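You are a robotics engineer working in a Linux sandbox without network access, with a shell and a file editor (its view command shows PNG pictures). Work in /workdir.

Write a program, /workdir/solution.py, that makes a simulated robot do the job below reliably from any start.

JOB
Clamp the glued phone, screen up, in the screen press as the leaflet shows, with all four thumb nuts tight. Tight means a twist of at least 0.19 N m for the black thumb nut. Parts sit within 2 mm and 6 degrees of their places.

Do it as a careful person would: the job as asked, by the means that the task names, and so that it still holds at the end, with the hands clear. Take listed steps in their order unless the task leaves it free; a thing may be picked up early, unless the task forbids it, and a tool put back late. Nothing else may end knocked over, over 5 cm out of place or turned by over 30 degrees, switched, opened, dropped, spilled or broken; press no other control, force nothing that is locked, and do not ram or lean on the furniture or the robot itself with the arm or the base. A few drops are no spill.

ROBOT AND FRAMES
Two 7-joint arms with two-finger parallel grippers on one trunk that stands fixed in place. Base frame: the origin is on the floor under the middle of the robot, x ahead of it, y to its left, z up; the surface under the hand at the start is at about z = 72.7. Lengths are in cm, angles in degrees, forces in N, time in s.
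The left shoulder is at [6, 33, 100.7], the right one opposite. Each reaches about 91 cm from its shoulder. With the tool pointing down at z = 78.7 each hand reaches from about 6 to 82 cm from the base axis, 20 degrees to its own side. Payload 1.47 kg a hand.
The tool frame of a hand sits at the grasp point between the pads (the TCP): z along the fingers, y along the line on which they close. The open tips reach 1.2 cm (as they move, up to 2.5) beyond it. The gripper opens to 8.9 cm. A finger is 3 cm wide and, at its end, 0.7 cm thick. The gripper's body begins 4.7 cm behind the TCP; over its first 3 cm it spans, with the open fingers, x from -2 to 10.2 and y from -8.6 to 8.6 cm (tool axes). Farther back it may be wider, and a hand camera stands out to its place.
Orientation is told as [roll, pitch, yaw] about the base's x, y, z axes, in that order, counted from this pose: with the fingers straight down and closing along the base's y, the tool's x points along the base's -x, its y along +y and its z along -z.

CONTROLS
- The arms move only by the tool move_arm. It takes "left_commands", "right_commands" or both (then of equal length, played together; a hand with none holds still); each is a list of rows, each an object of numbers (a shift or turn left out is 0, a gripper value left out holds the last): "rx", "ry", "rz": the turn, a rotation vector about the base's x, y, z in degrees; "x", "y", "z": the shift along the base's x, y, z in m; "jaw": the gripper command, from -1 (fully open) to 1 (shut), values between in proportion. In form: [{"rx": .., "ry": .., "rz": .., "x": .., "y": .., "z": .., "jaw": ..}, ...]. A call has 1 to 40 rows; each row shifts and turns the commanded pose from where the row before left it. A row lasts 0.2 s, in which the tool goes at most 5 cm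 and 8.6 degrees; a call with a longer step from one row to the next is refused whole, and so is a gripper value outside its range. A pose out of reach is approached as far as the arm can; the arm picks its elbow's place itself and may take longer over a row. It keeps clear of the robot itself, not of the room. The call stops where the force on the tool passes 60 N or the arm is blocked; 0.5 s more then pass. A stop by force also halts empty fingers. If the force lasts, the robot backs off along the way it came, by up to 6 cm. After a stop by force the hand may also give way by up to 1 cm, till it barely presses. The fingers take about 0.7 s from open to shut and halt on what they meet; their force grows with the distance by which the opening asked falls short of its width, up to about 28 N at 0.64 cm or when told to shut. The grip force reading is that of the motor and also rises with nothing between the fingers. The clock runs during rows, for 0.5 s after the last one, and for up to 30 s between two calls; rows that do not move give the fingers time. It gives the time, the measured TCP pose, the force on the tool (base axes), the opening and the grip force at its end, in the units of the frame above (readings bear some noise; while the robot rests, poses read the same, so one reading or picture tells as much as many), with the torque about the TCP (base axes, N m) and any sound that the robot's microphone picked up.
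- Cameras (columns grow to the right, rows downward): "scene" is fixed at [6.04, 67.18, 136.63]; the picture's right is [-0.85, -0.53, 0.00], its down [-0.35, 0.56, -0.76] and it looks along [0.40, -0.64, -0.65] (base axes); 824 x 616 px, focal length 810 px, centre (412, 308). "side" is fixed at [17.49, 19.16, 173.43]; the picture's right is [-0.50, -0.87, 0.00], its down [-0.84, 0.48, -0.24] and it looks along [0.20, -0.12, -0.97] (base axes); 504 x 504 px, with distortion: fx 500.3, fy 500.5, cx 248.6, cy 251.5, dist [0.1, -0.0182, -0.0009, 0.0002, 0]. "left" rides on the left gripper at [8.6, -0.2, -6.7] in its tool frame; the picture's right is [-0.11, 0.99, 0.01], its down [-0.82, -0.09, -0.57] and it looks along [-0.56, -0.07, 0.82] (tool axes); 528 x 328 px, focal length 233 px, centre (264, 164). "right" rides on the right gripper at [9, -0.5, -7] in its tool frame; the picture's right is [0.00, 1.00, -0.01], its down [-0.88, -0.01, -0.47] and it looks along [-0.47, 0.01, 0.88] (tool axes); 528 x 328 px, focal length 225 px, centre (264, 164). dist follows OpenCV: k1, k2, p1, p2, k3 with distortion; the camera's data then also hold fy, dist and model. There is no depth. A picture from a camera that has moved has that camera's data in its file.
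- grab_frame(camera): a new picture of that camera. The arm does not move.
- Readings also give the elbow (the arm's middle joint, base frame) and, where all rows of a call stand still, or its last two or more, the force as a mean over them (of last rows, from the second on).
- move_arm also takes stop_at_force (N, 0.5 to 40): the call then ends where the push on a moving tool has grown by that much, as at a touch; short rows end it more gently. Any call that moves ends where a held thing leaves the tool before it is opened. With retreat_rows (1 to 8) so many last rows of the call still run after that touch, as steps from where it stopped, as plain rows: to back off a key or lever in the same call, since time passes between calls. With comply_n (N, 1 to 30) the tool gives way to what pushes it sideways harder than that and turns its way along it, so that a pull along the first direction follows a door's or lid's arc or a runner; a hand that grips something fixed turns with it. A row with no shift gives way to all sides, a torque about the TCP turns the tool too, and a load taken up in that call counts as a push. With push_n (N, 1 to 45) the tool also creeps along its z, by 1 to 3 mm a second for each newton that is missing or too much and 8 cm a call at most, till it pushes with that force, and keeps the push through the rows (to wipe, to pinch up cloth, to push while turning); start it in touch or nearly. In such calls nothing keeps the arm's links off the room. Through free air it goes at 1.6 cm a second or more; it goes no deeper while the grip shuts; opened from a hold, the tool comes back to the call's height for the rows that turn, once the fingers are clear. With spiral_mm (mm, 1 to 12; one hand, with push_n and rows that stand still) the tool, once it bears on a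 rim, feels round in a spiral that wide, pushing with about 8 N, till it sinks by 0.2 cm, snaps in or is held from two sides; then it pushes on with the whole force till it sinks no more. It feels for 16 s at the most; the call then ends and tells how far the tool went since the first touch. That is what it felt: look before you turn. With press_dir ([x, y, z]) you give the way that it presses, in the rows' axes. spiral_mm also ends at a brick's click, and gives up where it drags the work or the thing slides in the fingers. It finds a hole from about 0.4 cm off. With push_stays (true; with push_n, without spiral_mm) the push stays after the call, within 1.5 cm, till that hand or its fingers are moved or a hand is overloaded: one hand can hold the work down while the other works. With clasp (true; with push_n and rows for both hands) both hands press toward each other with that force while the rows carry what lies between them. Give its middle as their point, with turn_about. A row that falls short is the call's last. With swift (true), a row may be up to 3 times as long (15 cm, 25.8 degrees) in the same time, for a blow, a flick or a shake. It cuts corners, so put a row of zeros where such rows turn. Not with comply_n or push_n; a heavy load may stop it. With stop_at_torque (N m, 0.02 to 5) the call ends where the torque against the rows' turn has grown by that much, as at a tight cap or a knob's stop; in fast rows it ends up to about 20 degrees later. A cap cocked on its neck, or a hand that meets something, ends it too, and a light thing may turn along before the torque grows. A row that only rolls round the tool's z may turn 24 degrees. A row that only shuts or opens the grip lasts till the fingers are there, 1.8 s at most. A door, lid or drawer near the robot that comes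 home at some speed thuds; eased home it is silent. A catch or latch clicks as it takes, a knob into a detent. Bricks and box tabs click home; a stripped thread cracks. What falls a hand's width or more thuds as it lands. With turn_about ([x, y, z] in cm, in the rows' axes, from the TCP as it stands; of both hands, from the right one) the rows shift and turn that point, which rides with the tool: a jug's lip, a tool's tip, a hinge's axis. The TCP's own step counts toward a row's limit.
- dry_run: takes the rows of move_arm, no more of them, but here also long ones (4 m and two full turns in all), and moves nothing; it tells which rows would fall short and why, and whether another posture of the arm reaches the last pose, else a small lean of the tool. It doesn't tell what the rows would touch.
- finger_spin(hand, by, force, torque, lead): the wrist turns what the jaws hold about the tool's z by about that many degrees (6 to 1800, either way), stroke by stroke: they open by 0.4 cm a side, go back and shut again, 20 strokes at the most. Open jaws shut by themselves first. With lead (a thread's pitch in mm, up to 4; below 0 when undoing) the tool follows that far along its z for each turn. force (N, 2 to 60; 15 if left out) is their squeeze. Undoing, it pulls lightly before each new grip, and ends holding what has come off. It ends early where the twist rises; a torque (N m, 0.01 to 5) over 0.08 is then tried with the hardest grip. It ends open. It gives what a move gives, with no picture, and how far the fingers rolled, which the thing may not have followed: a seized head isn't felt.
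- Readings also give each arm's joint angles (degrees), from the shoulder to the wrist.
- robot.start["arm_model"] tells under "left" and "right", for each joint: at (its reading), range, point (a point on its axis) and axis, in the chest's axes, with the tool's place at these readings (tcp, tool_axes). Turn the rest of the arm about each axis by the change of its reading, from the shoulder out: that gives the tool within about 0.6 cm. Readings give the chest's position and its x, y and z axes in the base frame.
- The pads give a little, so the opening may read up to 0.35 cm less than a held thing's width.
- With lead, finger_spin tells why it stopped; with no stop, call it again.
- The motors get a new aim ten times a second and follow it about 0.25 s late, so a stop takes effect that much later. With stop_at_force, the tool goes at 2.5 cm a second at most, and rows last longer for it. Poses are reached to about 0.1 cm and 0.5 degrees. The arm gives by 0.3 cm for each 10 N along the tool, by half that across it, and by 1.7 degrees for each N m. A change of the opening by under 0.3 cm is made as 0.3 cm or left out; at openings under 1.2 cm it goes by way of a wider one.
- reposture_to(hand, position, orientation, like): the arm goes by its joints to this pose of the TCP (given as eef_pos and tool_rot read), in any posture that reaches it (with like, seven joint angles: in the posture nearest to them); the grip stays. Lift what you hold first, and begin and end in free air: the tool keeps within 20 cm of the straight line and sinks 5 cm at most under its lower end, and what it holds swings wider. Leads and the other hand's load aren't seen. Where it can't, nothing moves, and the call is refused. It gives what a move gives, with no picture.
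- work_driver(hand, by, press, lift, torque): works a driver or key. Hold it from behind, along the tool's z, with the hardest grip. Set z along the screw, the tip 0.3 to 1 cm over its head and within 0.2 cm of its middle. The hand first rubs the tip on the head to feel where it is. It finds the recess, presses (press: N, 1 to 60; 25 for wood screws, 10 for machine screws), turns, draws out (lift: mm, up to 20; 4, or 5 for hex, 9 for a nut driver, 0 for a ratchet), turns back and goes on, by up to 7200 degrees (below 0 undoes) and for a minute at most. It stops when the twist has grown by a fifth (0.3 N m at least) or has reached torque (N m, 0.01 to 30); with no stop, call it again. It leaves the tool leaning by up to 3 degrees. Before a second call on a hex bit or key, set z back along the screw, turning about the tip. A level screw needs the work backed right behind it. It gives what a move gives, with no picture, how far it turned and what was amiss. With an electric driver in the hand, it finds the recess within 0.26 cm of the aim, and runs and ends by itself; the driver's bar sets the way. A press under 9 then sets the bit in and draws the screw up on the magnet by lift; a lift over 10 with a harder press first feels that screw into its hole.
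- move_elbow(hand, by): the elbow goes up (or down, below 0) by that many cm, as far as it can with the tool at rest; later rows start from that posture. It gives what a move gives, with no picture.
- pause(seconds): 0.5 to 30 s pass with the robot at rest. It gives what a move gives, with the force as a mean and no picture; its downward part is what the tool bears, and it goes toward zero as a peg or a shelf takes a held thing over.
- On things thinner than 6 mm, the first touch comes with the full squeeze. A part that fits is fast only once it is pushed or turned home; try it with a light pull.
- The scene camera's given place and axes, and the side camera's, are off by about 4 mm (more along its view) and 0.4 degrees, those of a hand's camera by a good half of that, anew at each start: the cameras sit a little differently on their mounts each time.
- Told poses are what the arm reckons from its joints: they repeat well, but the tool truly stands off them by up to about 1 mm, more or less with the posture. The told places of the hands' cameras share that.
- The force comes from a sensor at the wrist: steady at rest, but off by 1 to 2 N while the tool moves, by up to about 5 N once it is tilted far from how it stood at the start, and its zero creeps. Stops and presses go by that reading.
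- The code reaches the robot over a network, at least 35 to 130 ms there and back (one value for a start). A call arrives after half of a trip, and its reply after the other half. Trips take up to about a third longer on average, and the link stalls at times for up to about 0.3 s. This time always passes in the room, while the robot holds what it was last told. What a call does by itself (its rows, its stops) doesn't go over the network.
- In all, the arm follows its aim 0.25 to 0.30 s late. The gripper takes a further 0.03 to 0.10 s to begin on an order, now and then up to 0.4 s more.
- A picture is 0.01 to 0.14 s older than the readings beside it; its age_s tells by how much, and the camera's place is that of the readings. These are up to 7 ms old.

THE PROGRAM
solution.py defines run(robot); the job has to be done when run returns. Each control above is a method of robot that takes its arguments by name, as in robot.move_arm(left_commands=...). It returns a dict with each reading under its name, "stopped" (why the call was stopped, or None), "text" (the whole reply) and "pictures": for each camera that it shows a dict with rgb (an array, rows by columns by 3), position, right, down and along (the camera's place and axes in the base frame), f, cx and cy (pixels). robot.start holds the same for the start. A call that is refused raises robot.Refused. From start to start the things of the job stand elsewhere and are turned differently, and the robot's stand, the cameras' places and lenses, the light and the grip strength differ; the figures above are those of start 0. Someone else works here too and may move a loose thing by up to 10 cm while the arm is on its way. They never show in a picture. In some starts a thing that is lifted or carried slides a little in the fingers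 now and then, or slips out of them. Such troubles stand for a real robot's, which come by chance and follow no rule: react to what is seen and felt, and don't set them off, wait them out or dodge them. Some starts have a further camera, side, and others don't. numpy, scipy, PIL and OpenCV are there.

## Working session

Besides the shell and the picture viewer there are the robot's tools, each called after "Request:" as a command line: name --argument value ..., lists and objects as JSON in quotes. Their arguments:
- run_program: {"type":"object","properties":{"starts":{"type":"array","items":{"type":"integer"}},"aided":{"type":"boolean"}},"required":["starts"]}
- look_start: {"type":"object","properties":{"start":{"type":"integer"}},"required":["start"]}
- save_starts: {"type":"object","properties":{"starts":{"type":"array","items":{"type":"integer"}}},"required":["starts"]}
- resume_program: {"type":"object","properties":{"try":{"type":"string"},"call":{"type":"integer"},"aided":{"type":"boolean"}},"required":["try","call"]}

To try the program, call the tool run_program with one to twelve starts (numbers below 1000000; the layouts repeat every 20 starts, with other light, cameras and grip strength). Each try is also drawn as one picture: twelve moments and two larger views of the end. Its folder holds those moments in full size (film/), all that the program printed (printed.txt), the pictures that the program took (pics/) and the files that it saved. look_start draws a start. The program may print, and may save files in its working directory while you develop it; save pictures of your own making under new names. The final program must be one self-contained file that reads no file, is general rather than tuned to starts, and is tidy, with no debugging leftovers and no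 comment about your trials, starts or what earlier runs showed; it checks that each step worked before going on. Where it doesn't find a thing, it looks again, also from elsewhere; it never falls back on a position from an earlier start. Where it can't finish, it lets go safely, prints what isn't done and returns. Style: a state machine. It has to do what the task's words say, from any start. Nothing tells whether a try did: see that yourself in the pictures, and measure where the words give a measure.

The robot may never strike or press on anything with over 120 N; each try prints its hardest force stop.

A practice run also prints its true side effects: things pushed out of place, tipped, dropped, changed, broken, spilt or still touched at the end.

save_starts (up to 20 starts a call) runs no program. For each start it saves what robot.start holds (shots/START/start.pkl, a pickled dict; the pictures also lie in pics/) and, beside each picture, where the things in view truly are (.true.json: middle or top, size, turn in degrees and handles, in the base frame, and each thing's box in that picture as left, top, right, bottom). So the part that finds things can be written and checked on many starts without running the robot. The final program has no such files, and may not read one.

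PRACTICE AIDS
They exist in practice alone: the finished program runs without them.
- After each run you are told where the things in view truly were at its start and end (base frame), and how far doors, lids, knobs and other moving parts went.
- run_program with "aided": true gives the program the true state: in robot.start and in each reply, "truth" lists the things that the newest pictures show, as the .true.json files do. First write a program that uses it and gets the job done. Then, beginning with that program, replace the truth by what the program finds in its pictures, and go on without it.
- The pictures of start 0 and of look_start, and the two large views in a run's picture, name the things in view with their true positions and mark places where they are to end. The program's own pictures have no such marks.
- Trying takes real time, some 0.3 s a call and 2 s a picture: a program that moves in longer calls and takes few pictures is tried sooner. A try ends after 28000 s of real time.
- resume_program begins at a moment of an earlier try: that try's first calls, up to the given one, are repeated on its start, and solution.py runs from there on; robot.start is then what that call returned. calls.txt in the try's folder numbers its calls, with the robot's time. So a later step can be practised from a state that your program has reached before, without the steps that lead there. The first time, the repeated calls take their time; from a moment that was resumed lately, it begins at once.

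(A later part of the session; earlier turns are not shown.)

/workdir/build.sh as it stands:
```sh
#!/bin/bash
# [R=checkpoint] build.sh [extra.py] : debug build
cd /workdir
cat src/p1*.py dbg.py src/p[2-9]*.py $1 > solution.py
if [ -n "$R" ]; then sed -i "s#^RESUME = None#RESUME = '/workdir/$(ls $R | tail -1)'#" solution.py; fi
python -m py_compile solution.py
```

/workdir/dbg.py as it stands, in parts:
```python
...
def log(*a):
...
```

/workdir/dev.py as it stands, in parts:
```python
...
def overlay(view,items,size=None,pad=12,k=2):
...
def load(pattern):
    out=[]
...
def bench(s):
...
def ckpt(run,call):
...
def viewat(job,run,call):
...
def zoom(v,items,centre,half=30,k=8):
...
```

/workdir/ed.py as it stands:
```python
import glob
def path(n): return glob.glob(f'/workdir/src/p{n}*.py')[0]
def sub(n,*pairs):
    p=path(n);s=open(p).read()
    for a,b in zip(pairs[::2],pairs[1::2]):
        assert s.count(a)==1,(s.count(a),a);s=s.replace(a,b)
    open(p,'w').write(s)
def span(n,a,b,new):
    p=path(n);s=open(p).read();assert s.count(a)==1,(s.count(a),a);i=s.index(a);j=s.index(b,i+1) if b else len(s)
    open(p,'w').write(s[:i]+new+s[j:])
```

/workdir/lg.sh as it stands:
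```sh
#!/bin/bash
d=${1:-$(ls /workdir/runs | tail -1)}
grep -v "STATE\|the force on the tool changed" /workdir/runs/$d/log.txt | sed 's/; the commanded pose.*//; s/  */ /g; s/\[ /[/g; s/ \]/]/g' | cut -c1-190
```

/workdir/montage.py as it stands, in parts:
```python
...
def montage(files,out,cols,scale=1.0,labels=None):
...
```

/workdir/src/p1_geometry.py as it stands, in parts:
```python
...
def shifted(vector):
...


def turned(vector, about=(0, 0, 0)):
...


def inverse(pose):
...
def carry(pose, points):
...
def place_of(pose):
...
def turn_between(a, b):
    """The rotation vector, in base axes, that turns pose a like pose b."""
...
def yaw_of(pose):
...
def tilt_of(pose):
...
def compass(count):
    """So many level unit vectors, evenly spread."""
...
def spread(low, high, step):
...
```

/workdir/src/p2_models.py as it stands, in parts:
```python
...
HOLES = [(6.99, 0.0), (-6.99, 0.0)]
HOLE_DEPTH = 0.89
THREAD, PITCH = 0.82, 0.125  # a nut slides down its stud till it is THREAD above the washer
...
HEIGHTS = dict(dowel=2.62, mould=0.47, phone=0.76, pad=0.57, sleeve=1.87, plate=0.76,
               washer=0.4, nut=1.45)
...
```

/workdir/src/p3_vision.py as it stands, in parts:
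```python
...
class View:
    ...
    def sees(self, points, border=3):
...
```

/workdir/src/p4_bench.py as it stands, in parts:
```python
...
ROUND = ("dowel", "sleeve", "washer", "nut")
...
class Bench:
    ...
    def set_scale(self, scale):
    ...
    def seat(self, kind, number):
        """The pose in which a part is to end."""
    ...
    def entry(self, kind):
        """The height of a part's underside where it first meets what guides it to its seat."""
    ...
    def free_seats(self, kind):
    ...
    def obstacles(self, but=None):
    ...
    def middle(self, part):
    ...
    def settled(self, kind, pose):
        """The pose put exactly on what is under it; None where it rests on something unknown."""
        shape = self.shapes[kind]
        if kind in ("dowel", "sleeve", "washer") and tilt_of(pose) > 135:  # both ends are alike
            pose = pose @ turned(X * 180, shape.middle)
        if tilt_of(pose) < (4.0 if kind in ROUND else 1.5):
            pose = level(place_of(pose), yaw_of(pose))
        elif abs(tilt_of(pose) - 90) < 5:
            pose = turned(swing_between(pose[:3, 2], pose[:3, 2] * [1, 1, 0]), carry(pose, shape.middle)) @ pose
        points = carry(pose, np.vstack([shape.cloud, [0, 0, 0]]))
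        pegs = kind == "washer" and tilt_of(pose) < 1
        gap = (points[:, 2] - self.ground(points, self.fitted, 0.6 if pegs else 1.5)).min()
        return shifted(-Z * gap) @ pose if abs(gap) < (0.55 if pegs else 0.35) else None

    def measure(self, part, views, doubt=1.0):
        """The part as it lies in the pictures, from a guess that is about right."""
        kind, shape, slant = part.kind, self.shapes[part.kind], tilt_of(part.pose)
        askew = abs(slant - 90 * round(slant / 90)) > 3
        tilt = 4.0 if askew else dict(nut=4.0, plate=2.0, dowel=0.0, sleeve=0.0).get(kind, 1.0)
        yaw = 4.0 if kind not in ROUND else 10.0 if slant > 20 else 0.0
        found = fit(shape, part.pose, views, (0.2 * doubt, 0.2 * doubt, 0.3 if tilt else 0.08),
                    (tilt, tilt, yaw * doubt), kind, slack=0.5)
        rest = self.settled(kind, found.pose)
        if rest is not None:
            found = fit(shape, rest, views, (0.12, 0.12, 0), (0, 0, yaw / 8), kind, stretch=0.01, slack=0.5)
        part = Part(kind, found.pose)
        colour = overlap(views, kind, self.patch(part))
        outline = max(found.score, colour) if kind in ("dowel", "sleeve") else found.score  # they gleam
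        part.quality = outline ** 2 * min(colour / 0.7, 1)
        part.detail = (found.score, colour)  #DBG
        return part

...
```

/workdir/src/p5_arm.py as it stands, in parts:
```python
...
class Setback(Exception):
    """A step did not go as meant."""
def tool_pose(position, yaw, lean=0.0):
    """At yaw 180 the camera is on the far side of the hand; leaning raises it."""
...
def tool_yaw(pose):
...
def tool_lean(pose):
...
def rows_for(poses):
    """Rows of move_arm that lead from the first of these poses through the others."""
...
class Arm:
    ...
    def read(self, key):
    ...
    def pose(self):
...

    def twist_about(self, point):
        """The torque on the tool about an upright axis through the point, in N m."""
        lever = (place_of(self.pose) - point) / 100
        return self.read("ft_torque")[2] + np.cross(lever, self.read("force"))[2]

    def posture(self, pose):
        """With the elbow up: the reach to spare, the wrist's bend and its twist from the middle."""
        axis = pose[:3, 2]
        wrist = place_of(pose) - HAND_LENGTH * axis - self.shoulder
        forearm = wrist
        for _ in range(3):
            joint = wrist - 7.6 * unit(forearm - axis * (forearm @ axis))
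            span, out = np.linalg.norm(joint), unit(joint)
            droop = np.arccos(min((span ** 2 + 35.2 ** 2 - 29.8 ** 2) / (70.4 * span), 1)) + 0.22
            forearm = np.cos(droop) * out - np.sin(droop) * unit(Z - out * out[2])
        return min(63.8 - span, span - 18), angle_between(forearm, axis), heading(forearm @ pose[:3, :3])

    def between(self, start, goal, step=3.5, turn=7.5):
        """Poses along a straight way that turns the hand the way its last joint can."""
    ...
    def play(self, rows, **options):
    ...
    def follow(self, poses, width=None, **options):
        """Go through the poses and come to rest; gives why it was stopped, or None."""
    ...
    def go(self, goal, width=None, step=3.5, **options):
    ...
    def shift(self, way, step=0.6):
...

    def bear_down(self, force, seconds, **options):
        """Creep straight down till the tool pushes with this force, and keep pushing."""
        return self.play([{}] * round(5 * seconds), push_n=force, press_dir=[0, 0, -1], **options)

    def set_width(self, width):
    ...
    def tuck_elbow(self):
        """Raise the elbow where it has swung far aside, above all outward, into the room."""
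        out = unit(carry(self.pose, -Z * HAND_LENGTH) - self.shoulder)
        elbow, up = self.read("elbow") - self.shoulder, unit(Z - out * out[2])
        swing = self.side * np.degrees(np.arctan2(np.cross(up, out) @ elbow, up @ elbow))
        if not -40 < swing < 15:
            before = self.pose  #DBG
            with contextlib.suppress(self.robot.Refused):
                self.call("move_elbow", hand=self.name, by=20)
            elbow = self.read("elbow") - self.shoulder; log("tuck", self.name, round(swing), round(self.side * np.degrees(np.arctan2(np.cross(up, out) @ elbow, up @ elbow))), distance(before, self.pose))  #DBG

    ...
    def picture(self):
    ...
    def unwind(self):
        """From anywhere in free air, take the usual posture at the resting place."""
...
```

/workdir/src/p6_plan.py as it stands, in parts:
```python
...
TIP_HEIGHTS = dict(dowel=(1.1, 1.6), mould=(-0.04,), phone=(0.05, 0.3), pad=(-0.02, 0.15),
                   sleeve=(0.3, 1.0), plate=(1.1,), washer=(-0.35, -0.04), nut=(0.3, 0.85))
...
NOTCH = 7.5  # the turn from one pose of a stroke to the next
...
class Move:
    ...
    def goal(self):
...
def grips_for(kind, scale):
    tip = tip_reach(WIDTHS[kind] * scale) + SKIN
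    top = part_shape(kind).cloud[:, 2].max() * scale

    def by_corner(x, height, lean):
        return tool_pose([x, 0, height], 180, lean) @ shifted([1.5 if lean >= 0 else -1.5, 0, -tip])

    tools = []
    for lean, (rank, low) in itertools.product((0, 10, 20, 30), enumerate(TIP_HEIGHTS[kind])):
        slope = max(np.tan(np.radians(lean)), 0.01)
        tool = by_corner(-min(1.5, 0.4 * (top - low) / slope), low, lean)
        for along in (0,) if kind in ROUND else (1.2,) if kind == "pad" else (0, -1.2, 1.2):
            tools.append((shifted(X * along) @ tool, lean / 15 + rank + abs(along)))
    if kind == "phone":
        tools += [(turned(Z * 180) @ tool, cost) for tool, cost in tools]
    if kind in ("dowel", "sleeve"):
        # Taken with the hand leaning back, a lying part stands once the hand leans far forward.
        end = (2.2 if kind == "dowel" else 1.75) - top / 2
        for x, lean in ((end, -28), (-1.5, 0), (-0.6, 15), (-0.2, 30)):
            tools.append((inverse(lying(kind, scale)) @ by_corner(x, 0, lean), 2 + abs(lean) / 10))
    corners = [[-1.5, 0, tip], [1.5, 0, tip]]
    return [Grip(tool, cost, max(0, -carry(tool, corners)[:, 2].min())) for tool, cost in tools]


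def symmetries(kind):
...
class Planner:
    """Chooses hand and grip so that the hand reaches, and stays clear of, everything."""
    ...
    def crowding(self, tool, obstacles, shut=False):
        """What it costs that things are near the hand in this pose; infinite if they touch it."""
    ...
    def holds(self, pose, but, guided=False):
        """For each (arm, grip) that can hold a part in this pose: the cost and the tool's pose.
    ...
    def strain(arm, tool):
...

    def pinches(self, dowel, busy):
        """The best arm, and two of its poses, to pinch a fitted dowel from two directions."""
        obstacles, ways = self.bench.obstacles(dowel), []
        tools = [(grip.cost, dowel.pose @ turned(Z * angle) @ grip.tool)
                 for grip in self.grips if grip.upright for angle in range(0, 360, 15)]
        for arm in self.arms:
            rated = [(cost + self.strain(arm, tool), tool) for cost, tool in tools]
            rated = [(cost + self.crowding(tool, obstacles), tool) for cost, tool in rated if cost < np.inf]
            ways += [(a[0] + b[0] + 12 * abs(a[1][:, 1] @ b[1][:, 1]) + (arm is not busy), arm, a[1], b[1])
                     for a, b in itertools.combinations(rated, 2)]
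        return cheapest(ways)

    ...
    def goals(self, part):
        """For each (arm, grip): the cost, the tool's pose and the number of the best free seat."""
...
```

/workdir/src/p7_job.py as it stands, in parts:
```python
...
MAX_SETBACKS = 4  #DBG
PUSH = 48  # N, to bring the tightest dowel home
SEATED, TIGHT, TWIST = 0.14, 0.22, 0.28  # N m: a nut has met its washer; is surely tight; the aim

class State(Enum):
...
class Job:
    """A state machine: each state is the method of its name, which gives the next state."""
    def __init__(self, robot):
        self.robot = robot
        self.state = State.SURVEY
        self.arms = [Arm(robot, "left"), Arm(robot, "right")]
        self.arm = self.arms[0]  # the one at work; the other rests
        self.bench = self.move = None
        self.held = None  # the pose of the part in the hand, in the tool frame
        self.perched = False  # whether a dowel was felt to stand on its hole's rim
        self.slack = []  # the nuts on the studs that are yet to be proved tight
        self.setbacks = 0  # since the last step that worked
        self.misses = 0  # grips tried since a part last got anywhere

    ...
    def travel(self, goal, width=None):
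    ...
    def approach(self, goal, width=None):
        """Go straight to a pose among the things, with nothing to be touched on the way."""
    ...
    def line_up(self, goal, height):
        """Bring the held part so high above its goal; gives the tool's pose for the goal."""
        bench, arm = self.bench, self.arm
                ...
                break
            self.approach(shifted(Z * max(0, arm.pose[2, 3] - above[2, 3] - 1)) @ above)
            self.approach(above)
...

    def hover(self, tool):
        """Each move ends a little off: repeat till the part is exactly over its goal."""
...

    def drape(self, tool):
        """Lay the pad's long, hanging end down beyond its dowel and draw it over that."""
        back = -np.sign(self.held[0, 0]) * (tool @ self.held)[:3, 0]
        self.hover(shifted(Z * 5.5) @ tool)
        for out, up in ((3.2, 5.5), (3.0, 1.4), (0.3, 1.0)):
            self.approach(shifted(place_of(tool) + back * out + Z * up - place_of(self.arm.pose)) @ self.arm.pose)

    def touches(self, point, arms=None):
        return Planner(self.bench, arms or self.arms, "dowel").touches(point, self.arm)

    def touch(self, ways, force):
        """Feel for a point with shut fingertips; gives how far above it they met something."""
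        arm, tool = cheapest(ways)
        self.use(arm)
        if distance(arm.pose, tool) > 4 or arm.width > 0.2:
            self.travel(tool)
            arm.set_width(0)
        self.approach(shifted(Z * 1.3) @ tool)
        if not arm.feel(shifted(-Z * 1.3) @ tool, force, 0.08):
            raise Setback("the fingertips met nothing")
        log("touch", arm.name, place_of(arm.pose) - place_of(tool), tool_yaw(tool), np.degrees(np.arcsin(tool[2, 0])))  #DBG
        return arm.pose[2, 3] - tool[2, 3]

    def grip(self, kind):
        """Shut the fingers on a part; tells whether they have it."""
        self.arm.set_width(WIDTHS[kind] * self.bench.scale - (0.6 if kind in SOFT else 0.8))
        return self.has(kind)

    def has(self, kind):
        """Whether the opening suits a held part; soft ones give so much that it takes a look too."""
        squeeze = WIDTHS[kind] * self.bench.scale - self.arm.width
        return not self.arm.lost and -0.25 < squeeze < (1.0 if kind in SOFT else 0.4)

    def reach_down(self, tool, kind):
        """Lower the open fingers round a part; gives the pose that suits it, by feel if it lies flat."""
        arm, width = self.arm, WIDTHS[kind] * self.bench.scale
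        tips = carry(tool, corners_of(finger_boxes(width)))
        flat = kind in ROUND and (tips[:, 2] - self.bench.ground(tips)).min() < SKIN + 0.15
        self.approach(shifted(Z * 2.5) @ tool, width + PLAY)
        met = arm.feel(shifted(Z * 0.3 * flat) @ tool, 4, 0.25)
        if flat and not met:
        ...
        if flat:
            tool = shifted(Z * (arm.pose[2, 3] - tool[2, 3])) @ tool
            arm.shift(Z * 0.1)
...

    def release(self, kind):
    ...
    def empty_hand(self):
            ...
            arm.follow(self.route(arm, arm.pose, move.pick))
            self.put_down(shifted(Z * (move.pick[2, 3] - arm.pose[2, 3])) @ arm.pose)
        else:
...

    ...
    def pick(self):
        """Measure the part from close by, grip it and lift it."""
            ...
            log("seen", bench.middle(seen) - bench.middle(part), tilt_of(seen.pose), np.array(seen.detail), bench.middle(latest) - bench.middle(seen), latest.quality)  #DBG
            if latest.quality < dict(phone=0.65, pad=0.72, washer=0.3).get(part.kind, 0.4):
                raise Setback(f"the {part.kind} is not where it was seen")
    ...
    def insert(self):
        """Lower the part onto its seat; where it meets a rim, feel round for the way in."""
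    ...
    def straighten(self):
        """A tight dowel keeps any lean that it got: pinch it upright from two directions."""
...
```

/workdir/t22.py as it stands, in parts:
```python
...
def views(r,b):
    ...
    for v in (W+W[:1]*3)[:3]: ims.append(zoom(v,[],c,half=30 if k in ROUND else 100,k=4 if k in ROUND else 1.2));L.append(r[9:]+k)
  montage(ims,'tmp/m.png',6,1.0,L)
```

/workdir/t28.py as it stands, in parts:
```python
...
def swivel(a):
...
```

```bash
cd /workdir && cat > t38.py <<'E'
from t22 import *
r='036_start118';job,V=views(r,754);B=job.bench;B.set_scale(B.scale);p=B.loose[0];print(place_of(inverse(B.kit)@p.pose),p.pose[:3,2],place_of(B.kit),yaw_of(B.kit))
V+=views(r,732)[1]+views(r,712)[1];c=B.middle(p)
W=sorted([v for v in V if v.sees(c[None])[0]],key=lambda v:np.linalg.norm(place_of(v.pose)-c));print([V.index(v) for v in W])
montage([zoom(v,[(B.shapes['nut'],p.pose)],c,30,6) for v in W[:3]],'tmp/m.png',3,1.0,['']*3)
P=Planner(B,job.arms,'nut');a=job.arms[1];O=B.obstacles(p)
for g in P.grips[:4]:
    print(g.cost,[f"{tool_yaw(t)%360:.0f}/{tool_lean(t):.0f}:{np.array(a.posture(t)).round()}{P.crowding(t,O):.0f}" for t in [p.pose@s@g.tool for s in symmetries('nut')][::2] if not(abs(t[2,1])>.25 or t[2,2]>-.4 or t[2,0]<-.52)])
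print([(k[0].name,k[1].cost) for k in P.holds(p.pose,p)],[(k[0].name,k[1].cost) for k in P.goals(p)],B.free_seats('nut'))
E
python t38.py
```

```text
[-18.22 -32.7   -1.84] [-0.36  0.14  0.92] [47.82 -7.53 75.81] -6.971129636190595
[17, 1, 13, 18, 2, 0, 16, 20, 4, 8]
0.0 ['172/22:[ -2.  12. -93.]inf', '324/-22:[-2. 12. 57.]inf', '352/-22:[-2. 12. 87.]inf', '144/22:[  -2.   12. -123.]inf']
1.0 ['172/22:[  -3.   15. -102.]1', '324/-22:[-3. 15. 48.]1', '352/-22:[-3. 15. 78.]1', '144/22:[  -3.   15. -132.]1']
0.6666666666666666 ['172/32:[  -6.   15. -124.]inf', '324/-12:[-11.  20. 166.]2', '352/-12:[-11.  21. 153.]3', '144/32:[ -9.   8. 135.]inf']
1.6666666666666665 ['172/32:[  -6.   18. -121.]0', '324/-12:[-12.  28. 163.]0', '352/-12:[-11.  27. 161.]0', '144/32:[ -9.   6. 107.]0']
[] [('left', 0.0), ('right', 0.0), ('left', 1.0), ('right', 1.0), ('left', 0.6666666666666666), ('right', 0.6666666666666666), ('left', 1.6666666666666665), ('right', 1.6666666666666665), ('left', 1.3333333333333333), ('right', 1.3333333333333333), ('left', 2.333333333333333), ('right', 2.333333333333333), ('left', 2.0), ('right', 2.0), ('left', 3.0), ('right', 3.0)] [1]
```

View /workdir/tmp/m.png

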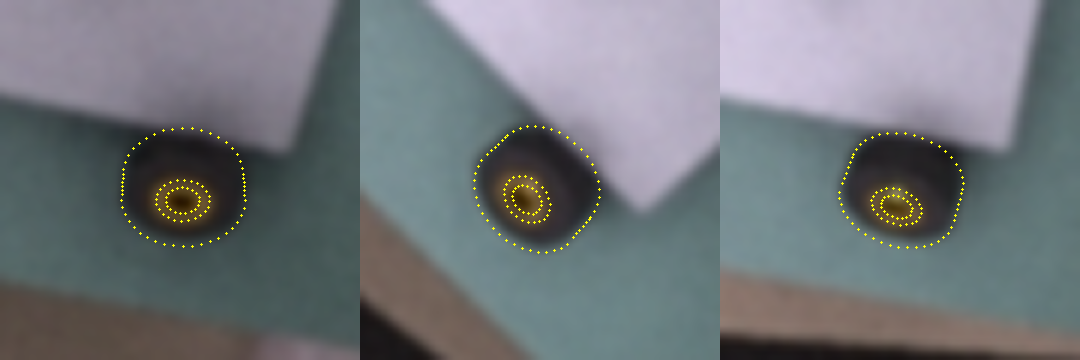

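```bash
cd /workdir && cat t20.py; grep -n "def insert" -A75 src/p7_job.py; python - <<'E'
import pickle
s=pickle.load(open('/workdir/shots/0/start.pkl','rb'))
m=s['arm_model']['right'];print([j['range'] for j in m['joints']] if 'joints' in m else m)
E
./lg.sh 036_start115 | grep -B12 -A8 "plate did not" | grep -v tuck; ./lg.sh 036_start109 | grep -B8 "SETBACK stopped"| grep -v tuck; ./lg.sh 036_start107 | grep -B6 "SETBACK"| grep -v tuck
```

```text
# plans for the lying parts
from dev import *
for r,c,k in (('032_start9',256,'sleeve'),('032_start13',431,'sleeve'),('032_start8',83,'dowel')):
    job=ckpt(r,c);B=job.bench;B.set_scale(B.scale);P=Planner(B,job.arms,k)
    p=[p for p in B.loose if p.kind==k and tilt_of(p.pose)>45][0];print(r,B.middle(p),heading(p.pose[:3,2]))
    for n in range(3):
        t=time.time();M=sorted(P.moves(p,n),key=lambda m:m.cost);print(n,len(M),round(time.time()-t,1))
        for m in M[:3]: print('   ',m.arm.name,round(m.cost,1),np.array([tool_yaw(m.pick)%360,np.degrees(np.arcsin(m.pick[2,0])),tool_yaw(m.place)%360,np.degrees(np.arcsin(m.place[2,0]))]).round(),place_of(inverse(B.kit)@m.goal),round(tilt_of(m.goal)),m.seat)
        if M: break
for r in ('032_start1','032_start8'):
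  job=ckpt(r,60);B=job.bench
  for n in (0,1):
    t=time.time();a,*T=Planner(B,job.arms,'dowel').pinches(Part('dowel',B.seat('dowel',n)),job.arm);print(a.name,[(round(tool_yaw(t)%360),round(np.degrees(np.arcsin(t[2,0]))),round(t[2,3]-B.kit[2,3],1)) for t in T],time.time()-t)
462:    def insert(self):
463-        """Lower the part onto its seat; where it meets a rim, feel round for the way in."""
464-        arm, move = self.arm, self.move
465-        kind = move.part.kind
466-        self.travel(move.place)
467-        depth = self.bench.entry(kind) - move.goal[2, 3]
468-        tool = self.line_up(move.goal, depth + (5.5 if kind == "pad" else 0.8))
469-        if kind == "pad":
470-            self.drape(shifted(Z * depth) @ tool)
471-
472-        def height():
473-            return arm.pose[2, 3] - tool[2, 3]
474-
475-        def note(n): log(n, place_of(arm.pose @ self.held) - place_of(tool @ self.held), turn_between(tool, arm.pose), "depth", depth, arm.read("force"), arm.readings["t"])  #DBG
476-        rings = dict(mould=[0.08], plate=[0.08], phone=[0.07, 0.14]).get(kind, [])
477-        for nudge in np.vstack([0 * X] + [compass(6) * radius for radius in rings]):
478-            if nudge.any():
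479-                arm.shift(Z * 0.5)
480-            self.hover(shifted(nudge + Z * (depth + 0.3)) @ tool)
481-            arm.bear_down(3, 2.0)
482-            if kind == "dowel" and height() > 0.2:  # a tight one goes on under a firmer push
483-                note("first")  #DBG
484-                depth = min(depth, height() + 0.08)
485-                arm.bear_down(9, 2.4)
486-            note("entry")  #DBG
487-            if height() < depth - 0.2:
488-                break
489-            arm.picture()  #DBG
490-        else:
491-            arm.bear_down(10, 0.6, spiral_mm=6 if self.setbacks and kind == "dowel" else 3)
492-            note("spiral")  #DBG
493-        enough = dict(dowel=depth - 0.17, pad=0.3, nut=THREAD + 0.3).get(kind, 0.25)
494-        if kind != "dowel" and height() > enough - 0.1:
495-            arm.bear_down(5, 1.6 + 0.8 * height(), comply_n=2)
496-            note("sunk")  #DBG
497-        if kind in ("sleeve", "plate", "washer", "nut") and height() > enough - 0.05:  # it has caught on its stud
498-            arm.bear_down(10, 0.6, spiral_mm=2)
499-            note("ledge")  #DBG
500-        if height() > enough:
501-            arm.picture()  #DBG
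502-            raise Setback(f"the {kind} did not go down")
503-        self.release(kind)
504-        arm.shift(Z * 3, 1.0)
505-        return State.PRESS_HOME if kind in ("dowel", "pad") else State.CHECK
506-
507-    def press_home(self):
508-        """Press on a dowel, which may sit tighter than the fingers hold it, or on the pad's ends."""
509-        bench, kind = self.bench, self.move.part.kind
510-        for number in [self.move.seat] if kind == "dowel" else range(len(HOLES)):
511-            top = carry(bench.seat("dowel", number), Z * HEIGHTS["dowel"] * bench.scale)
512-            ways = self.touches(top)
513-            height = self.touch(ways, 4)
514-            self.perched = kind == "dowel" and height > HOLE_DEPTH - 0.2
515-            for enough in (0.06, 0.16, 0.2) if kind == "dowel" else ():
516-                if height < enough or self.perched:
517-                    break
518-                axis = self.arm.pose[:3, 2]  # along it the arm gives twice as much as across
519-                aim = -Z * height - PUSH * GIVE * (Z + axis * axis[2])
520-                self.arm.feel(shifted(aim) @ self.arm.pose, 40, 0.06)
521-                log("pushed", self.arm.read("force"))  #DBG
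522-                self.arm.shift(Z * 2.8)
523-                height = self.touch(ways, 4)
524-            if abs(height) > 0.22:
525-                raise Setback(f"the {kind} is not home")
526-        return State.STRAIGHTEN if kind == "dowel" else State.CHECK
527-
528-    def straighten(self):
529-        """A tight dowel keeps any lean that it got: pinch it upright from two directions."""
530-        bench, seat = self.bench, self.move.seat
531-        dowel = Part("dowel", bench.seat("dowel", seat))
532-        arm, *tools = Planner(bench, self.arms, "dowel").pinches(dowel, self.arm)
533-        self.use(arm)
534-        for grasp in inverse(dowel.pose) @ tools:
535-            self.travel(dowel.pose @ grasp, WIDTHS["dowel"] + PLAY)
536-            self.approach(shifted(Z * 3) @ dowel.pose @ grasp)
537-            self.sight_press(self.look(), dowel.pose, dowel)
{'at': [34.33, 11.89, 8.19, 94.26, -1.97, 74.05, -137.34], 'range': [[-175.0, 175.0], [-116.0, 118.0], [-175.0, 175.0], [-3.0, 181.0], [-175.0, 175.0], [-95.0, 178.0], [-175.0, 175.0]], 'point': [[6.0, -33.0, 0.0], [6.0, -33.0, 0.0], [10.99, -29.6, 28.67], [14.76, -26.11, 27.6], [40.63, -2.45, 25.59], [40.63, -2.45, 25.59], [46.22, 2.69, 15.88]], 'axis': [[0.0, 0.0, 1.0], [-0.564, 0.8258, 0.0], [0.1702, 0.1162, 0.9785], [-0.6734, 0.7387, 0.0294], [0.7048, 0.6535, -0.2761], [-0.6806, 0.7326, -0.0036], [0.0015, -0.0035, -1.0]], 'slides': [False, False, False, False, False, False, False], 'tcp': [46.24, 2.64, 0.9], 'tool_axes': [[-1.0, -0.004, -0.0015], [-0.004, 1.0, -0.0035], [0.0015, -0.0035, -1.0]]}
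[392] MOVE plate right 0.148 relays 0 [55.72 -33.22 74.37] yaw/lean [139. -1. 173. 0.] seat 0
[394] seen [-0.07 -0.13 0.01] 2.744 [0.96 0.94] [-0. 0. 0.] 0.925
[396] seen [0.08 -0.08 -0.01] 2.809 [0.95 0.93] [-0.03 0.06 -0.03] 0.899
[398] down [-0.01 -0.05 -0.04] False
[399] grip 0.141 24.7 [-0.9 -1.4 -0.2]
[402] held [-0.06 -0.06 -0.03] [0.19 -0.32 -0.21] 0.95 [-0.19 -0.06 0.] [0.18 -0.13 -0.2] 0.929
[402] press [0.15 -0.02 0.] [-0.17 -0.04 0.43] 0.919 829
[405] held [-0.01 0.02 0.] [0.07 0.13 0.04] 0.903 [-0.04 0.02 0.03] [0.07 0.14 0.04] 0.903
[405] press [-0.02 -0.01 0.] [-0.2 -0.06 0.02] 0.929 825
[410] entry [0.03 0.03 1.93] [-0.22 -0.59 0.] depth 2.788 [-0.4 -1.2 -2.] 750.9
[411] sunk [0.04 0.11 0.67] [-0.02 0.19 0.] depth 2.788 [-1.6 -1.7 3.9] 754.7
[412] ledge [-0.09 -0.04 0.67] [0.82 2. 0.09] depth 2.788 [1.5 2.4 0.6] 771.5
[413] SETBACK the plate did not go down 
[416] held [0.03 0.03 -0.02] [0.6 -0.44 -0.07] 0.535 [0.07 0.02 0.58] [-0.38 1.98 -0.19] 0.927
[416] SLID 7.626
[416] press [-0.01 -0.06 0.] [-0.16 -0.06 -0.23] 0.923 824
[419] held [-0. 0.01 0.] [0.01 0.01 0.1] 0.939 [-0.01 0.01 0.01] [0.01 0.01 0.1] 0.938
[419] press [-0. 0.01 0.] [-0.18 -0.08 0.01] 0.907 848
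[422] entry [0.08 -0.01 2.1] [0. 0.1 0.07] depth 2.788 [1.4 -1.7 -1.9] 784.2
[423] sunk [0.11 -0. 0.04] [-0.02 -0.1 -0.13] depth 2.788 [-0.2 -2.3 2.7] 788.0
[428] press [-0. 0. 0.] [-0.21 -0.09 -0.02] 0.925 850
[568] check washer [-0.16 0.04 0.] [-0.16 0.01 -0.] 0.774 1097.2
[569] MOVE washer right 2.316 relays 0 [47.99 -19.68 73.77] yaw/lean [160. 0. 205. 0.] seat 1
[571] seen [-0.02 -0.06 0.] 0.0 [0.87 0.73] [0. -0. 0.] 0.748
[573] seen [0.01 -0. 0.] 0.0 [0.92 0.61] [0.01 -0. 0.] 0.736
[575] down [0.01 -0.08 -0.01] False
[576] grip -0.088 22.3 [-0.3 -0.8 1.7]
[578] stop: stopped in row 6 (right hand): the held thing left the tool
[578] short [47.79 -13.45 84.62] [47.68 -8.2 84.61] [0.07 0.12 20.43] [3. 9. 22.5 128.4 -5.2 43.3 24.]
[578] SETBACK stopped in row 6 (right hand): the held thing left the tool
[196] MOVE phone left 0.11 relays 0 [42.09 25.18 75.6] yaw/lean [181. 0. 182. 0.] seat 0
[198] seen [0.01 -0.04 0.] 0.0 [0.93 0.84] [-0. -0. 0.] 0.871
[200] seen [0.01 0.01 0.] 0.0 [0.97 0.89] [-0. 0. 0.] 0.992
[202] down [-0.02 0.05 -0.02] False
[203] grip 0.049 22.4 [-0.7 0.5 1.8]
[204] stop: stopped in row 6 (left hand): the held thing left the tool
[204] SETBACK the phone did not come up 
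```

```bash
cd /workdir && cat > x_near.py <<'E'

def run(robot):
    job = Job(robot)
    for arm in job.arms:
        way = place_of(arm.home) - 7 * arm.side * Y - place_of(arm.pose)
        arm.follow([shifted(way * s) @ arm.pose for s in spread(0, 1, 4 / (1 + np.linalg.norm(way)))[1:]])
    for arm in job.arms: arm.unwind()
    a = job.arms[1]
    for x in (30, 25.5, 21):
      for yaw in (180, 240, 300):
        out = []
        for lean in (-20, 0, 12, 23, 35):
            t = tool_pose([x, -37.7, 77], yaw, lean); up = shifted(Z * 9.5) @ t
            poses = a.between(a.pose, up) + a.between(up, t)
            r = robot.dry_run(right_commands=rows_for([a.pose] + poses))
            ok = "would fall short" not in r["text"]
            out.append(f"{lean}:{np.array(a.posture(t)).round().astype(int)}{'ok' if ok else 'NO'}")
            if not ok: log(x, yaw, lean, r["text"][:260])
        print(x, yaw, *out)
E
./build.sh x_near.py
```

```text
(no output)
```

Request:
run_program --starts '[18]'

```text
start 18: the program ran to its end; ended at 18 s after 49 calls; force stops 0; side effects: none; picture: runs/038_start18/film.png
truly, at the start (base frame, cm): brass dowel middle [54.6, -22.8, 75.9], turned -17.0 degrees; brass dowel middle [36.1, 1.1, 75.9], turned -136.0 degrees; blue mould middle [48.9, 5.6, 75.7], turned 66.0 degrees; glued phone middle [51.5, 13.2, 75.7], turned -108.0 degrees; foam pad middle [52.5, 23.2, 75.6], turned -97.0 degrees; clear pressure plate middle [48.7, -37.8, 76.3], turned 148.0 degrees; red stop sleeve middle [55.5, -17.3, 75.5], turned -37.0 degrees; white washer middle [38.4, -17.3, 75.5], turned 96.0 degrees; red stop sleeve middle [30.8, 8.4, 74.7], turned 19.0 degrees; white washer middle [37.7, -23.4, 75.5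], turned -113.0 degrees; red stop sleeve middle [59.9, 0.9, 75.5], turned 150.0 degrees; white washer middle [37.0, -29.5, 75.5], turned 106.0 degrees; red stop sleeve middle [41.7, 29.6, 74.7], turned -67.0 degrees; white washer middle [36.2, -35.7, 75.5], turned 78.0 degrees; black thumb nut middle [30.6, -26.7, 75.3], turned -87.0 degrees; black thumb nut middle [36.7, -40.4, 75.3], turned 3.0 degrees
truly, at the end (base frame, cm): brass dowel middle [54.6, -22.8, 75.9], turned -17.0 degrees; brass dowel middle [36.1, 1.1, 75.9], turned -136.0 degrees; blue mould middle [48.9, 5.6, 75.7], turned 66.0 degrees; glued phone middle [51.5, 13.2, 75.7], turned -108.0 degrees; foam pad middle [52.5, 23.2, 75.6], turned -97.0 degrees; clear pressure plate middle [48.7, -37.8, 76.3], turned 148.0 degrees; red stop sleeve middle [55.5, -17.3, 75.5], turned -37.0 degrees; white washer middle [38.4, -17.3, 75.5], turned 96.0 degrees; red stop sleeve middle [30.8, 8.4, 74.7], turned 19.0 degrees; white washer middle [37.7, -23.4, 75.5], turned -113.0 degrees; red stop sleeve middle [59.9, 0.9, 75.5], turned 150.0 degrees; white washer middle [37.0, -29.5, 75.5], turned 106.0 degrees; red stop sleeve middle [41.7, 29.6, 74.7], turned -67.0 degrees; white washer middle [36.2, -35.7, 75.5], turned 78.0 degrees; black thumb nut middle [30.6, -26.7, 75.3], turned -87.0 degrees; black thumb nut middle [36.7, -40.4, 75.3], turned 3.0 degrees
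30 180 -20:[ 8 46  5]ok 0:[-1 23 11]ok 12:[-6  8 55]ok 23:[  -6   10 -165]NO 35:[ -3  13 172]NO
30 240 -20:[ 3 38 35]ok 0:[-1 23 71]ok 12:[ -2  23 105]ok 23:[ -1  29 130]ok 35:[  1  41 148]ok
30 300 -20:[-4 17 69]ok 0:[ -1  23 131]ok 12:[  3  34 149]ok 23:[  7  45 158]ok 35:[ 11  57 164]ok
25.5 180 -20:[ 3 45  6]ok 0:[-6 27 14]ok 12:[-10  18  37]NO 23:[ -9  21 165]NO 35:[  -8    9 -175]NO
25.5 240 -20:[-1 39 36]ok 0:[-6 27 74]ok 12:[ -6  28 105]ok 23:[ -5  34 129]ok 35:[ -3  44 150]ok
25.5 300 -20:[-9 22 84]NO 0:[ -6  27 134]ok 12:[ -1  36 151]ok 23:[  3  45 160]ok 35:[  7  56 166]ok
21 180 -20:[-1 47  8]ok 0:[-10  41  17]NO 12:[-14  51  33]NO 23:[-13  37 -55]NO 35:[-10  17  73]NO
21 240 -20:[-6 43 38]ok 0:[-10  41  77]NO 12:[-10  43 108]NO 23:[ -9  44 130]NO 35:[ -5  49 151]NO
21 300 -20:[-14  55  84]NO 0:[-10  41 137]NO 12:[ -6  41 154]ok 23:[ -1  47 163]ok 35:[  4  56 169]ok
```

```bash
cd /workdir && python - <<'E'
from dev import *
ims=[];L=[]
for r,c in (('036_start101',516),('036_start101',519),('036_start103',287),('036_start103',290)):
    job=ckpt(r,c);v=viewat(job,r,c);ims.append(overlay(v,[(job.bench.shapes['pad'],job.arm.pose@job.held)],k=1.3)[:,140:560]);L.append(f'{r[-3:]} {c}')
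montage(ims,'tmp/m.png',4,.9,L)
E
```

```text
(no output)
```

View /workdir/tmp/m.png

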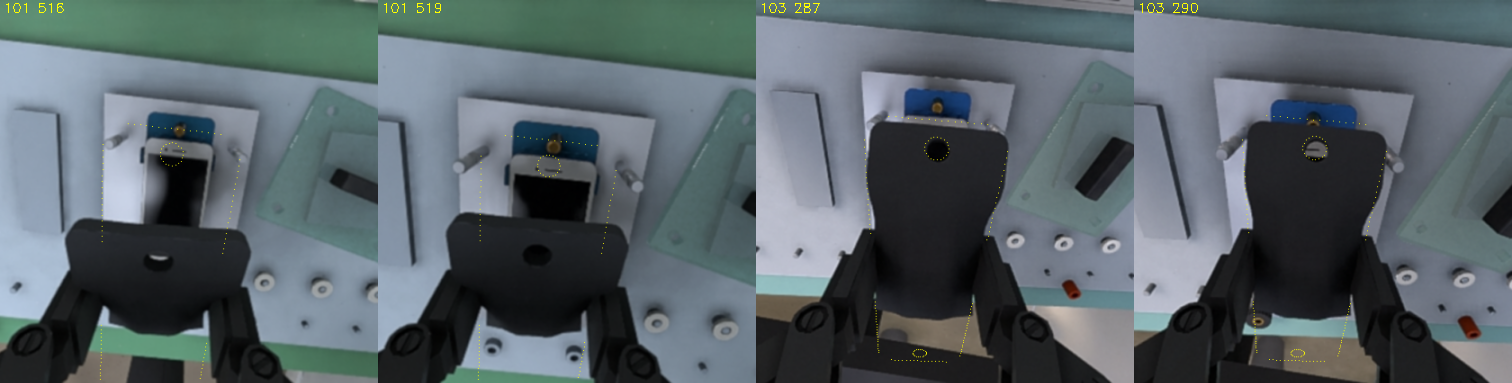

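```bash
cd /workdir && cp -r src src_bak4 && cat > e41.py <<'E'
from ed import *
sub(5,"return min(63.8 - span, span - 18),","return min(63.8 - span, (span - 11.5) / 2),",
"if not -40 < swing < 15:","if not -40 < swing < 20:",
'''    def bear_down(self, force, seconds, **options):
        """Creep straight down till the tool pushes with this force, and keep pushing."""
        return self.play([{}] * round(5 * seconds), push_n=force, press_dir=[0, 0, -1], **options)
''','''    def bear_down(self, force, seconds, poses=(), **options):
        """Creep straight down till the tool pushes with this force, through the poses and after."""
        rows = rows_for([self.pose, *poses]) + [{}] * round(5 * seconds)
        return self.play(rows, push_n=force, press_dir=[0, 0, -1], **options)
''')
sub(6,"itertools.product((0, 10, 20, 30), enumerate(TIP_HEIGHTS[kind]))","itertools.product((0, 10, 20, 30, 45), enumerate(TIP_HEIGHTS[kind]))",
'''    def pinches(self, dowel, busy):''','''    def swivel(self, arm, axis):
        """The turns about an upright axis, two notches apart, that the hand has room for.

        They are in order, and end on the side with more room.
        """
        obstacles = self.bench.obstacles()

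        def free(angle):
            tool = turned(Z * angle, axis) @ shifted(-Z * HOLE_DEPTH) @ arm.pose
            return self.strain(arm, tool) + self.crowding(tool, obstacles) < 4.5

        less, more = sorted((list(itertools.takewhile(free, side * 2 * NOTCH * np.arange(1, 7)))
                             for side in (-arm.side, arm.side)), key=len)
        return less[::-1] + [0] + more

    def pinches(self, dowel, busy):''')
sub(4,'''        """The pose put exactly on what is under it; None where it rests on something unknown."""''',
'''        """The pose put exactly on what is under it, and how far above that it was."""''',
'''        return shifted(-Z * gap) @ pose if abs(gap) < (0.55 if pegs else 0.35) else None
''','''        return shifted(-Z * gap) @ pose, gap
''',
'''        rest = self.settled(kind, found.pose)
        if rest is not None:
''','''        rest, gap = self.settled(kind, found.pose)
        leeway = 0.55 if kind == "washer" and tilt_of(rest) < 1 else 0.35
        if abs(gap) < leeway:  # else it rests on something unknown
''',
'''        outline = max(found.score, colour) if kind in ("dowel", "sleeve") else found.score  # they gleam
        part.quality = outline ** 2 * min(colour / 0.7, 1)
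''','''        if kind == "pad":  # it may be bent
            part.quality = ((found.score + colour) / 2) ** 2 * min(colour / 0.85, 1) * (gap > -leeway)
        else:
            outline = max(found.score, colour) if kind in ("dowel", "sleeve") else found.score  # they gleam
            part.quality = outline ** 2 * min(colour / 0.7, 1)
''')
span(7,'''    def drape(self, tool):''','''    def touches(''','''    def drape(self, tool):
        """Lay the pad's long, hanging end beyond its dowel; draw it on with the short end raised."""
        arm, pad = self.arm, tool @ self.held
        back = -np.sign(self.held[0, 0]) * pad[:3, 0]
        for out, up, pitch in ((3.2, 5.5, 0), (3.0, 1.4, 0), (2.0, 1.3, 15), (0.3, 1.0, 15), (0.1, 0.6, 0)):
            raised = turned(np.cross(Z, back) * pitch, place_of(pad) - 1.2 * back) @ tool
            self.approach(shifted(back * out + Z * up) @ raised)

    def lower(self, tool, depth):
        """Bring the held part down, from so high over its seat; at a rim, feel for the way in."""
        arm, kind = self.arm, self.move.part.kind
        def note(n): log(n, place_of(arm.pose @ self.held) - place_of(tool @ self.held), turn_between(tool, arm.pose), "depth", depth, arm.read("force"), arm.readings["t"])  #DBG
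        rings = dict(mould=[0.08], plate=[0.08], phone=[0.07, 0.14]).get(kind, [])
        for nudge in np.vstack([0 * X] + [compass(6) * radius for radius in rings]):
            if nudge.any():
                arm.shift(Z * 0.5)
            self.hover(shifted(nudge + Z * (depth + 0.3)) @ tool)
            arm.bear_down(3, 2.0)
            note("entry")  #DBG
            if arm.above(tool) < depth - 0.2:
                break
            arm.picture()  #DBG
        else:
            arm.bear_down(10, 0.6, spiral_mm=3)
            note("spiral")  #DBG
        enough = dict(pad=0.35, nut=THREAD + 0.3).get(kind, 0.25)
        if arm.above(tool) > enough - 0.1:
            arm.bear_down(5, 1.6 + 0.8 * arm.above(tool), comply_n=2)
            note("sunk")  #DBG
        if kind in ("sleeve", "plate", "washer", "nut") and arm.above(tool) > enough - 0.05:
            arm.bear_down(10, 0.6, spiral_mm=2)  # it has caught on a stud
            note("ledge")  #DBG
        if arm.above(tool) > enough:
            arm.picture()  #DBG
            raise Setback(f"the {kind} did not go down")

    def twist_in(self, tool, depth):
        """Start the dowel in its hole. Where it binds, twist it: at some turn it slides home."""
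        arm, axis = self.arm, place_of(tool @ self.held)
        def note(n, *a): log(n, place_of(arm.pose @ self.held) - place_of(tool @ self.held), turn_between(tool, arm.pose), arm.read("force"), arm.twist_about(axis), *a)  #DBG
        self.hover(shifted(Z * (depth + 0.3)) @ tool)
        arm.bear_down(3, 2.0)
        note("first")  #DBG
        started = np.clip(arm.above(tool) - 0.12, 0.2, depth - 0.2)
        if arm.above(tool) > started:
            arm.bear_down(9, 2.4)
            note("entry")  #DBG
        if arm.above(tool) > started:
            arm.bear_down(10, 0.6, spiral_mm=6 if self.setbacks else 3)
            note("spiral")  #DBG
        if arm.above(tool) > started:
            raise Setback("the dowel did not find its hole")
        axis = place_of(arm.pose @ self.held)
        angles = Planner(self.bench, self.arms, "dowel").swivel(arm, axis)
        at = angles.index(0)
        for _ in range(7):
            if arm.above(tool) < 0.12 or len(angles) == 1:
                break
            if at == len(angles) - 1:
                start, at = turned(Z * (angles[0] - angles[at]), axis) @ arm.pose, 0
                arm.set_width(arm.width + 0.8)
                self.approach(start)
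                self.grip("dowel")
            step, at = angles[at + 1] - angles[at], at + 1
            arm.bear_down(6, 1.2, [turned(Z * step * share, axis) @ arm.pose for share in (0.5, 1)])
            note("turn", angles[at])  #DBG

''')
span(7,'''    def insert(self):''','''    def straighten(self):''','''    def insert(self):
        """Carry the part to its seat, lower it there and let go."""
        move, kind = self.move, self.move.part.kind
        self.travel(move.place)
        depth = self.bench.entry(kind) - move.goal[2, 3]
        tool = self.line_up(move.goal, depth + (5.5 if kind == "pad" else 0.8))
        if kind == "pad":
            self.drape(shifted(Z * depth) @ tool)
        (self.twist_in if kind == "dowel" else self.lower)(tool, depth)
        self.release(kind)
        self.arm.shift(Z * 3, 1.0)
        return State.PRESS_HOME if kind in ("dowel", "pad") else State.CHECK

    def press_home(self):
        """Feel that a dowel is down, or that both come through the pad; else press till it's so."""
        bench, kind = self.bench, self.move.part.kind
        pressed = False
        for number in [self.move.seat] if kind == "dowel" else range(len(HOLES)):
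            ways = self.touches(carry(bench.seat("dowel", number), Z * HEIGHTS["dowel"] * bench.scale))
            height = self.touch(ways, 4)
            self.perched = kind == "dowel" and height > HOLE_DEPTH - 0.2
            for enough, force in ((0.1, 25), (0.12, 45), (0.2, 45)) if kind == "dowel" else ((0.35, 8),):
                if height < enough or self.perched:
                    break
                self.arm.bear_down(force, 5, **dict(comply_n=1) if kind == "dowel" else dict(spiral_mm=4))
                self.arm.bear_down(1, 2.5, comply_n=1)
                self.arm.shift(Z * 1.2)
                height, pressed = self.touch(ways, 4), True
            if not -0.22 < height < (0.22 if kind == "dowel" else 0.35):
                raise Setback(f"the {kind} is not home")
        return State.STRAIGHTEN if pressed and kind == "dowel" else State.CHECK

''')
sub(7,"PUSH = 48  # N, to bring the tightest dowel home\n","",
"dict(phone=0.65, pad=0.72, washer=0.3)","dict(phone=0.65, pad=0.5, washer=0.3)",
'''        arm = self.arm
        leeway = [0.6, 0.6, 5 if self.move.part.kind in ROUND else 0.15]
''','''        arm, kind = self.arm, self.move.part.kind
        leeway = [0.6, 0.6, 5 if kind in ROUND else 0.4 if kind == "pad" else 0.15]
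''',
"        arm, pad = self.arm, tool @ self.held\n","        pad = tool @ self.held\n")
sub(5,'''    def twist_about(self, point):''','''    def above(self, pose):
        return self.pose[2, 3] - pose[2, 3]

    def twist_about(self, point):''')
sub(7,"        return arm.pose[2, 3] - tool[2, 3]\n","        return arm.above(tool)\n",
"shifted(Z * (arm.pose[2, 3] - tool[2, 3])) @ tool","shifted(Z * arm.above(tool)) @ tool",
"max(0, arm.pose[2, 3] - above[2, 3] - 1)","max(0, arm.above(above) - 1)",
"shifted(Z * (move.pick[2, 3] - arm.pose[2, 3])) @ arm.pose","shifted(-Z * arm.above(move.pick)) @ arm.pose")
E
python e41.py && python t37.py | head -15; python t38.py | tail -1 | cut -c1-200; cat > x_stop.py <<'E'

_choose = Job.choose
def choose(self):
    return State.END if self.bench.due == STOP_AT else _choose(self)
Job.choose = choose
E
(cat x_stop.py; echo 'STOP_AT = "sleeve"') > x_tmp.py; ./build.sh x_tmp.py
```

```text
036_start100 319 [49.79  0.25 76.4 ] q0.72 [0.84 0.86]
036_start100 345 [50.13  0.26 76.21] q0.58 [0.65 0.87] [54.36  0.05 76.46] q0.23 [0.46 0.64] [ 71.21 -11.64  73.3 ] q0.17 [0.34 0.62]
036_start100 365
036_start103 325 [60.81 -5.6  77.5 ] q0.76 [0.83 0.91] [72.24 -3.04 75.89] q0.24 [0.69 0.54]
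036_start103 352 [60.78 -5.59 77.5 ] q0.80 [0.85 0.93]
036_start101 502 [69.59 -5.66 77.44] q0.88 [0.93 0.95]
034_start10 50 [61.92 20.09 74.14] q0.94 [0.99 0.95]
034_start14 246 [72.11 28.53 75.24] q0.81 [0.88 0.93]
034_start19 236 [65.87 18.55 73.85] q0.80 [0.86 0.92]
034_start8 243 [53.99 10.79 75.37] q0.91 [0.98 0.93] [ 39.59 -52.96  74.58] q0.34 [0.46 0.77] [ 53.47 -18.4   77.28] q0.18 [0.63 0.48]
034_start7 131 [42.74 33.68 75.69] q0.67 [0.73 0.91] [43.12 -5.85 76.05] q0.20 [0.65 0.51] [37.68 28.69 75.47] q0.18 [0.46 0.57]
034_start5 282 [68.23 12.12 73.86] q0.93 [0.98 0.95] [71.62 11.43 73.86] q0.48 [0.73 0.75]
036_start100 322 (np.float64(0.6622468025663844), np.float64(0.895363187509224)) [50.4   0.2  76.61]
036_start103 331 (np.float64(0.8051356771466098), np.float64(0.9364509555703453)) [60.74 -5.76 77.5 ]
036_start103 356 (np.float64(0.833459186859894), np.float64(0.9278404162248187)) [60.69 -5.62 77.5 ]
[('right', 1.0), ('right', 4.0)] [('left', 0.0), ('right', 0.0), ('left', 1.0), ('right', 1.0), ('left', 0.6666666666666666), ('right', 0.6666666666666666), ('left', 1.6666666666666665), ('right', 1.6
```

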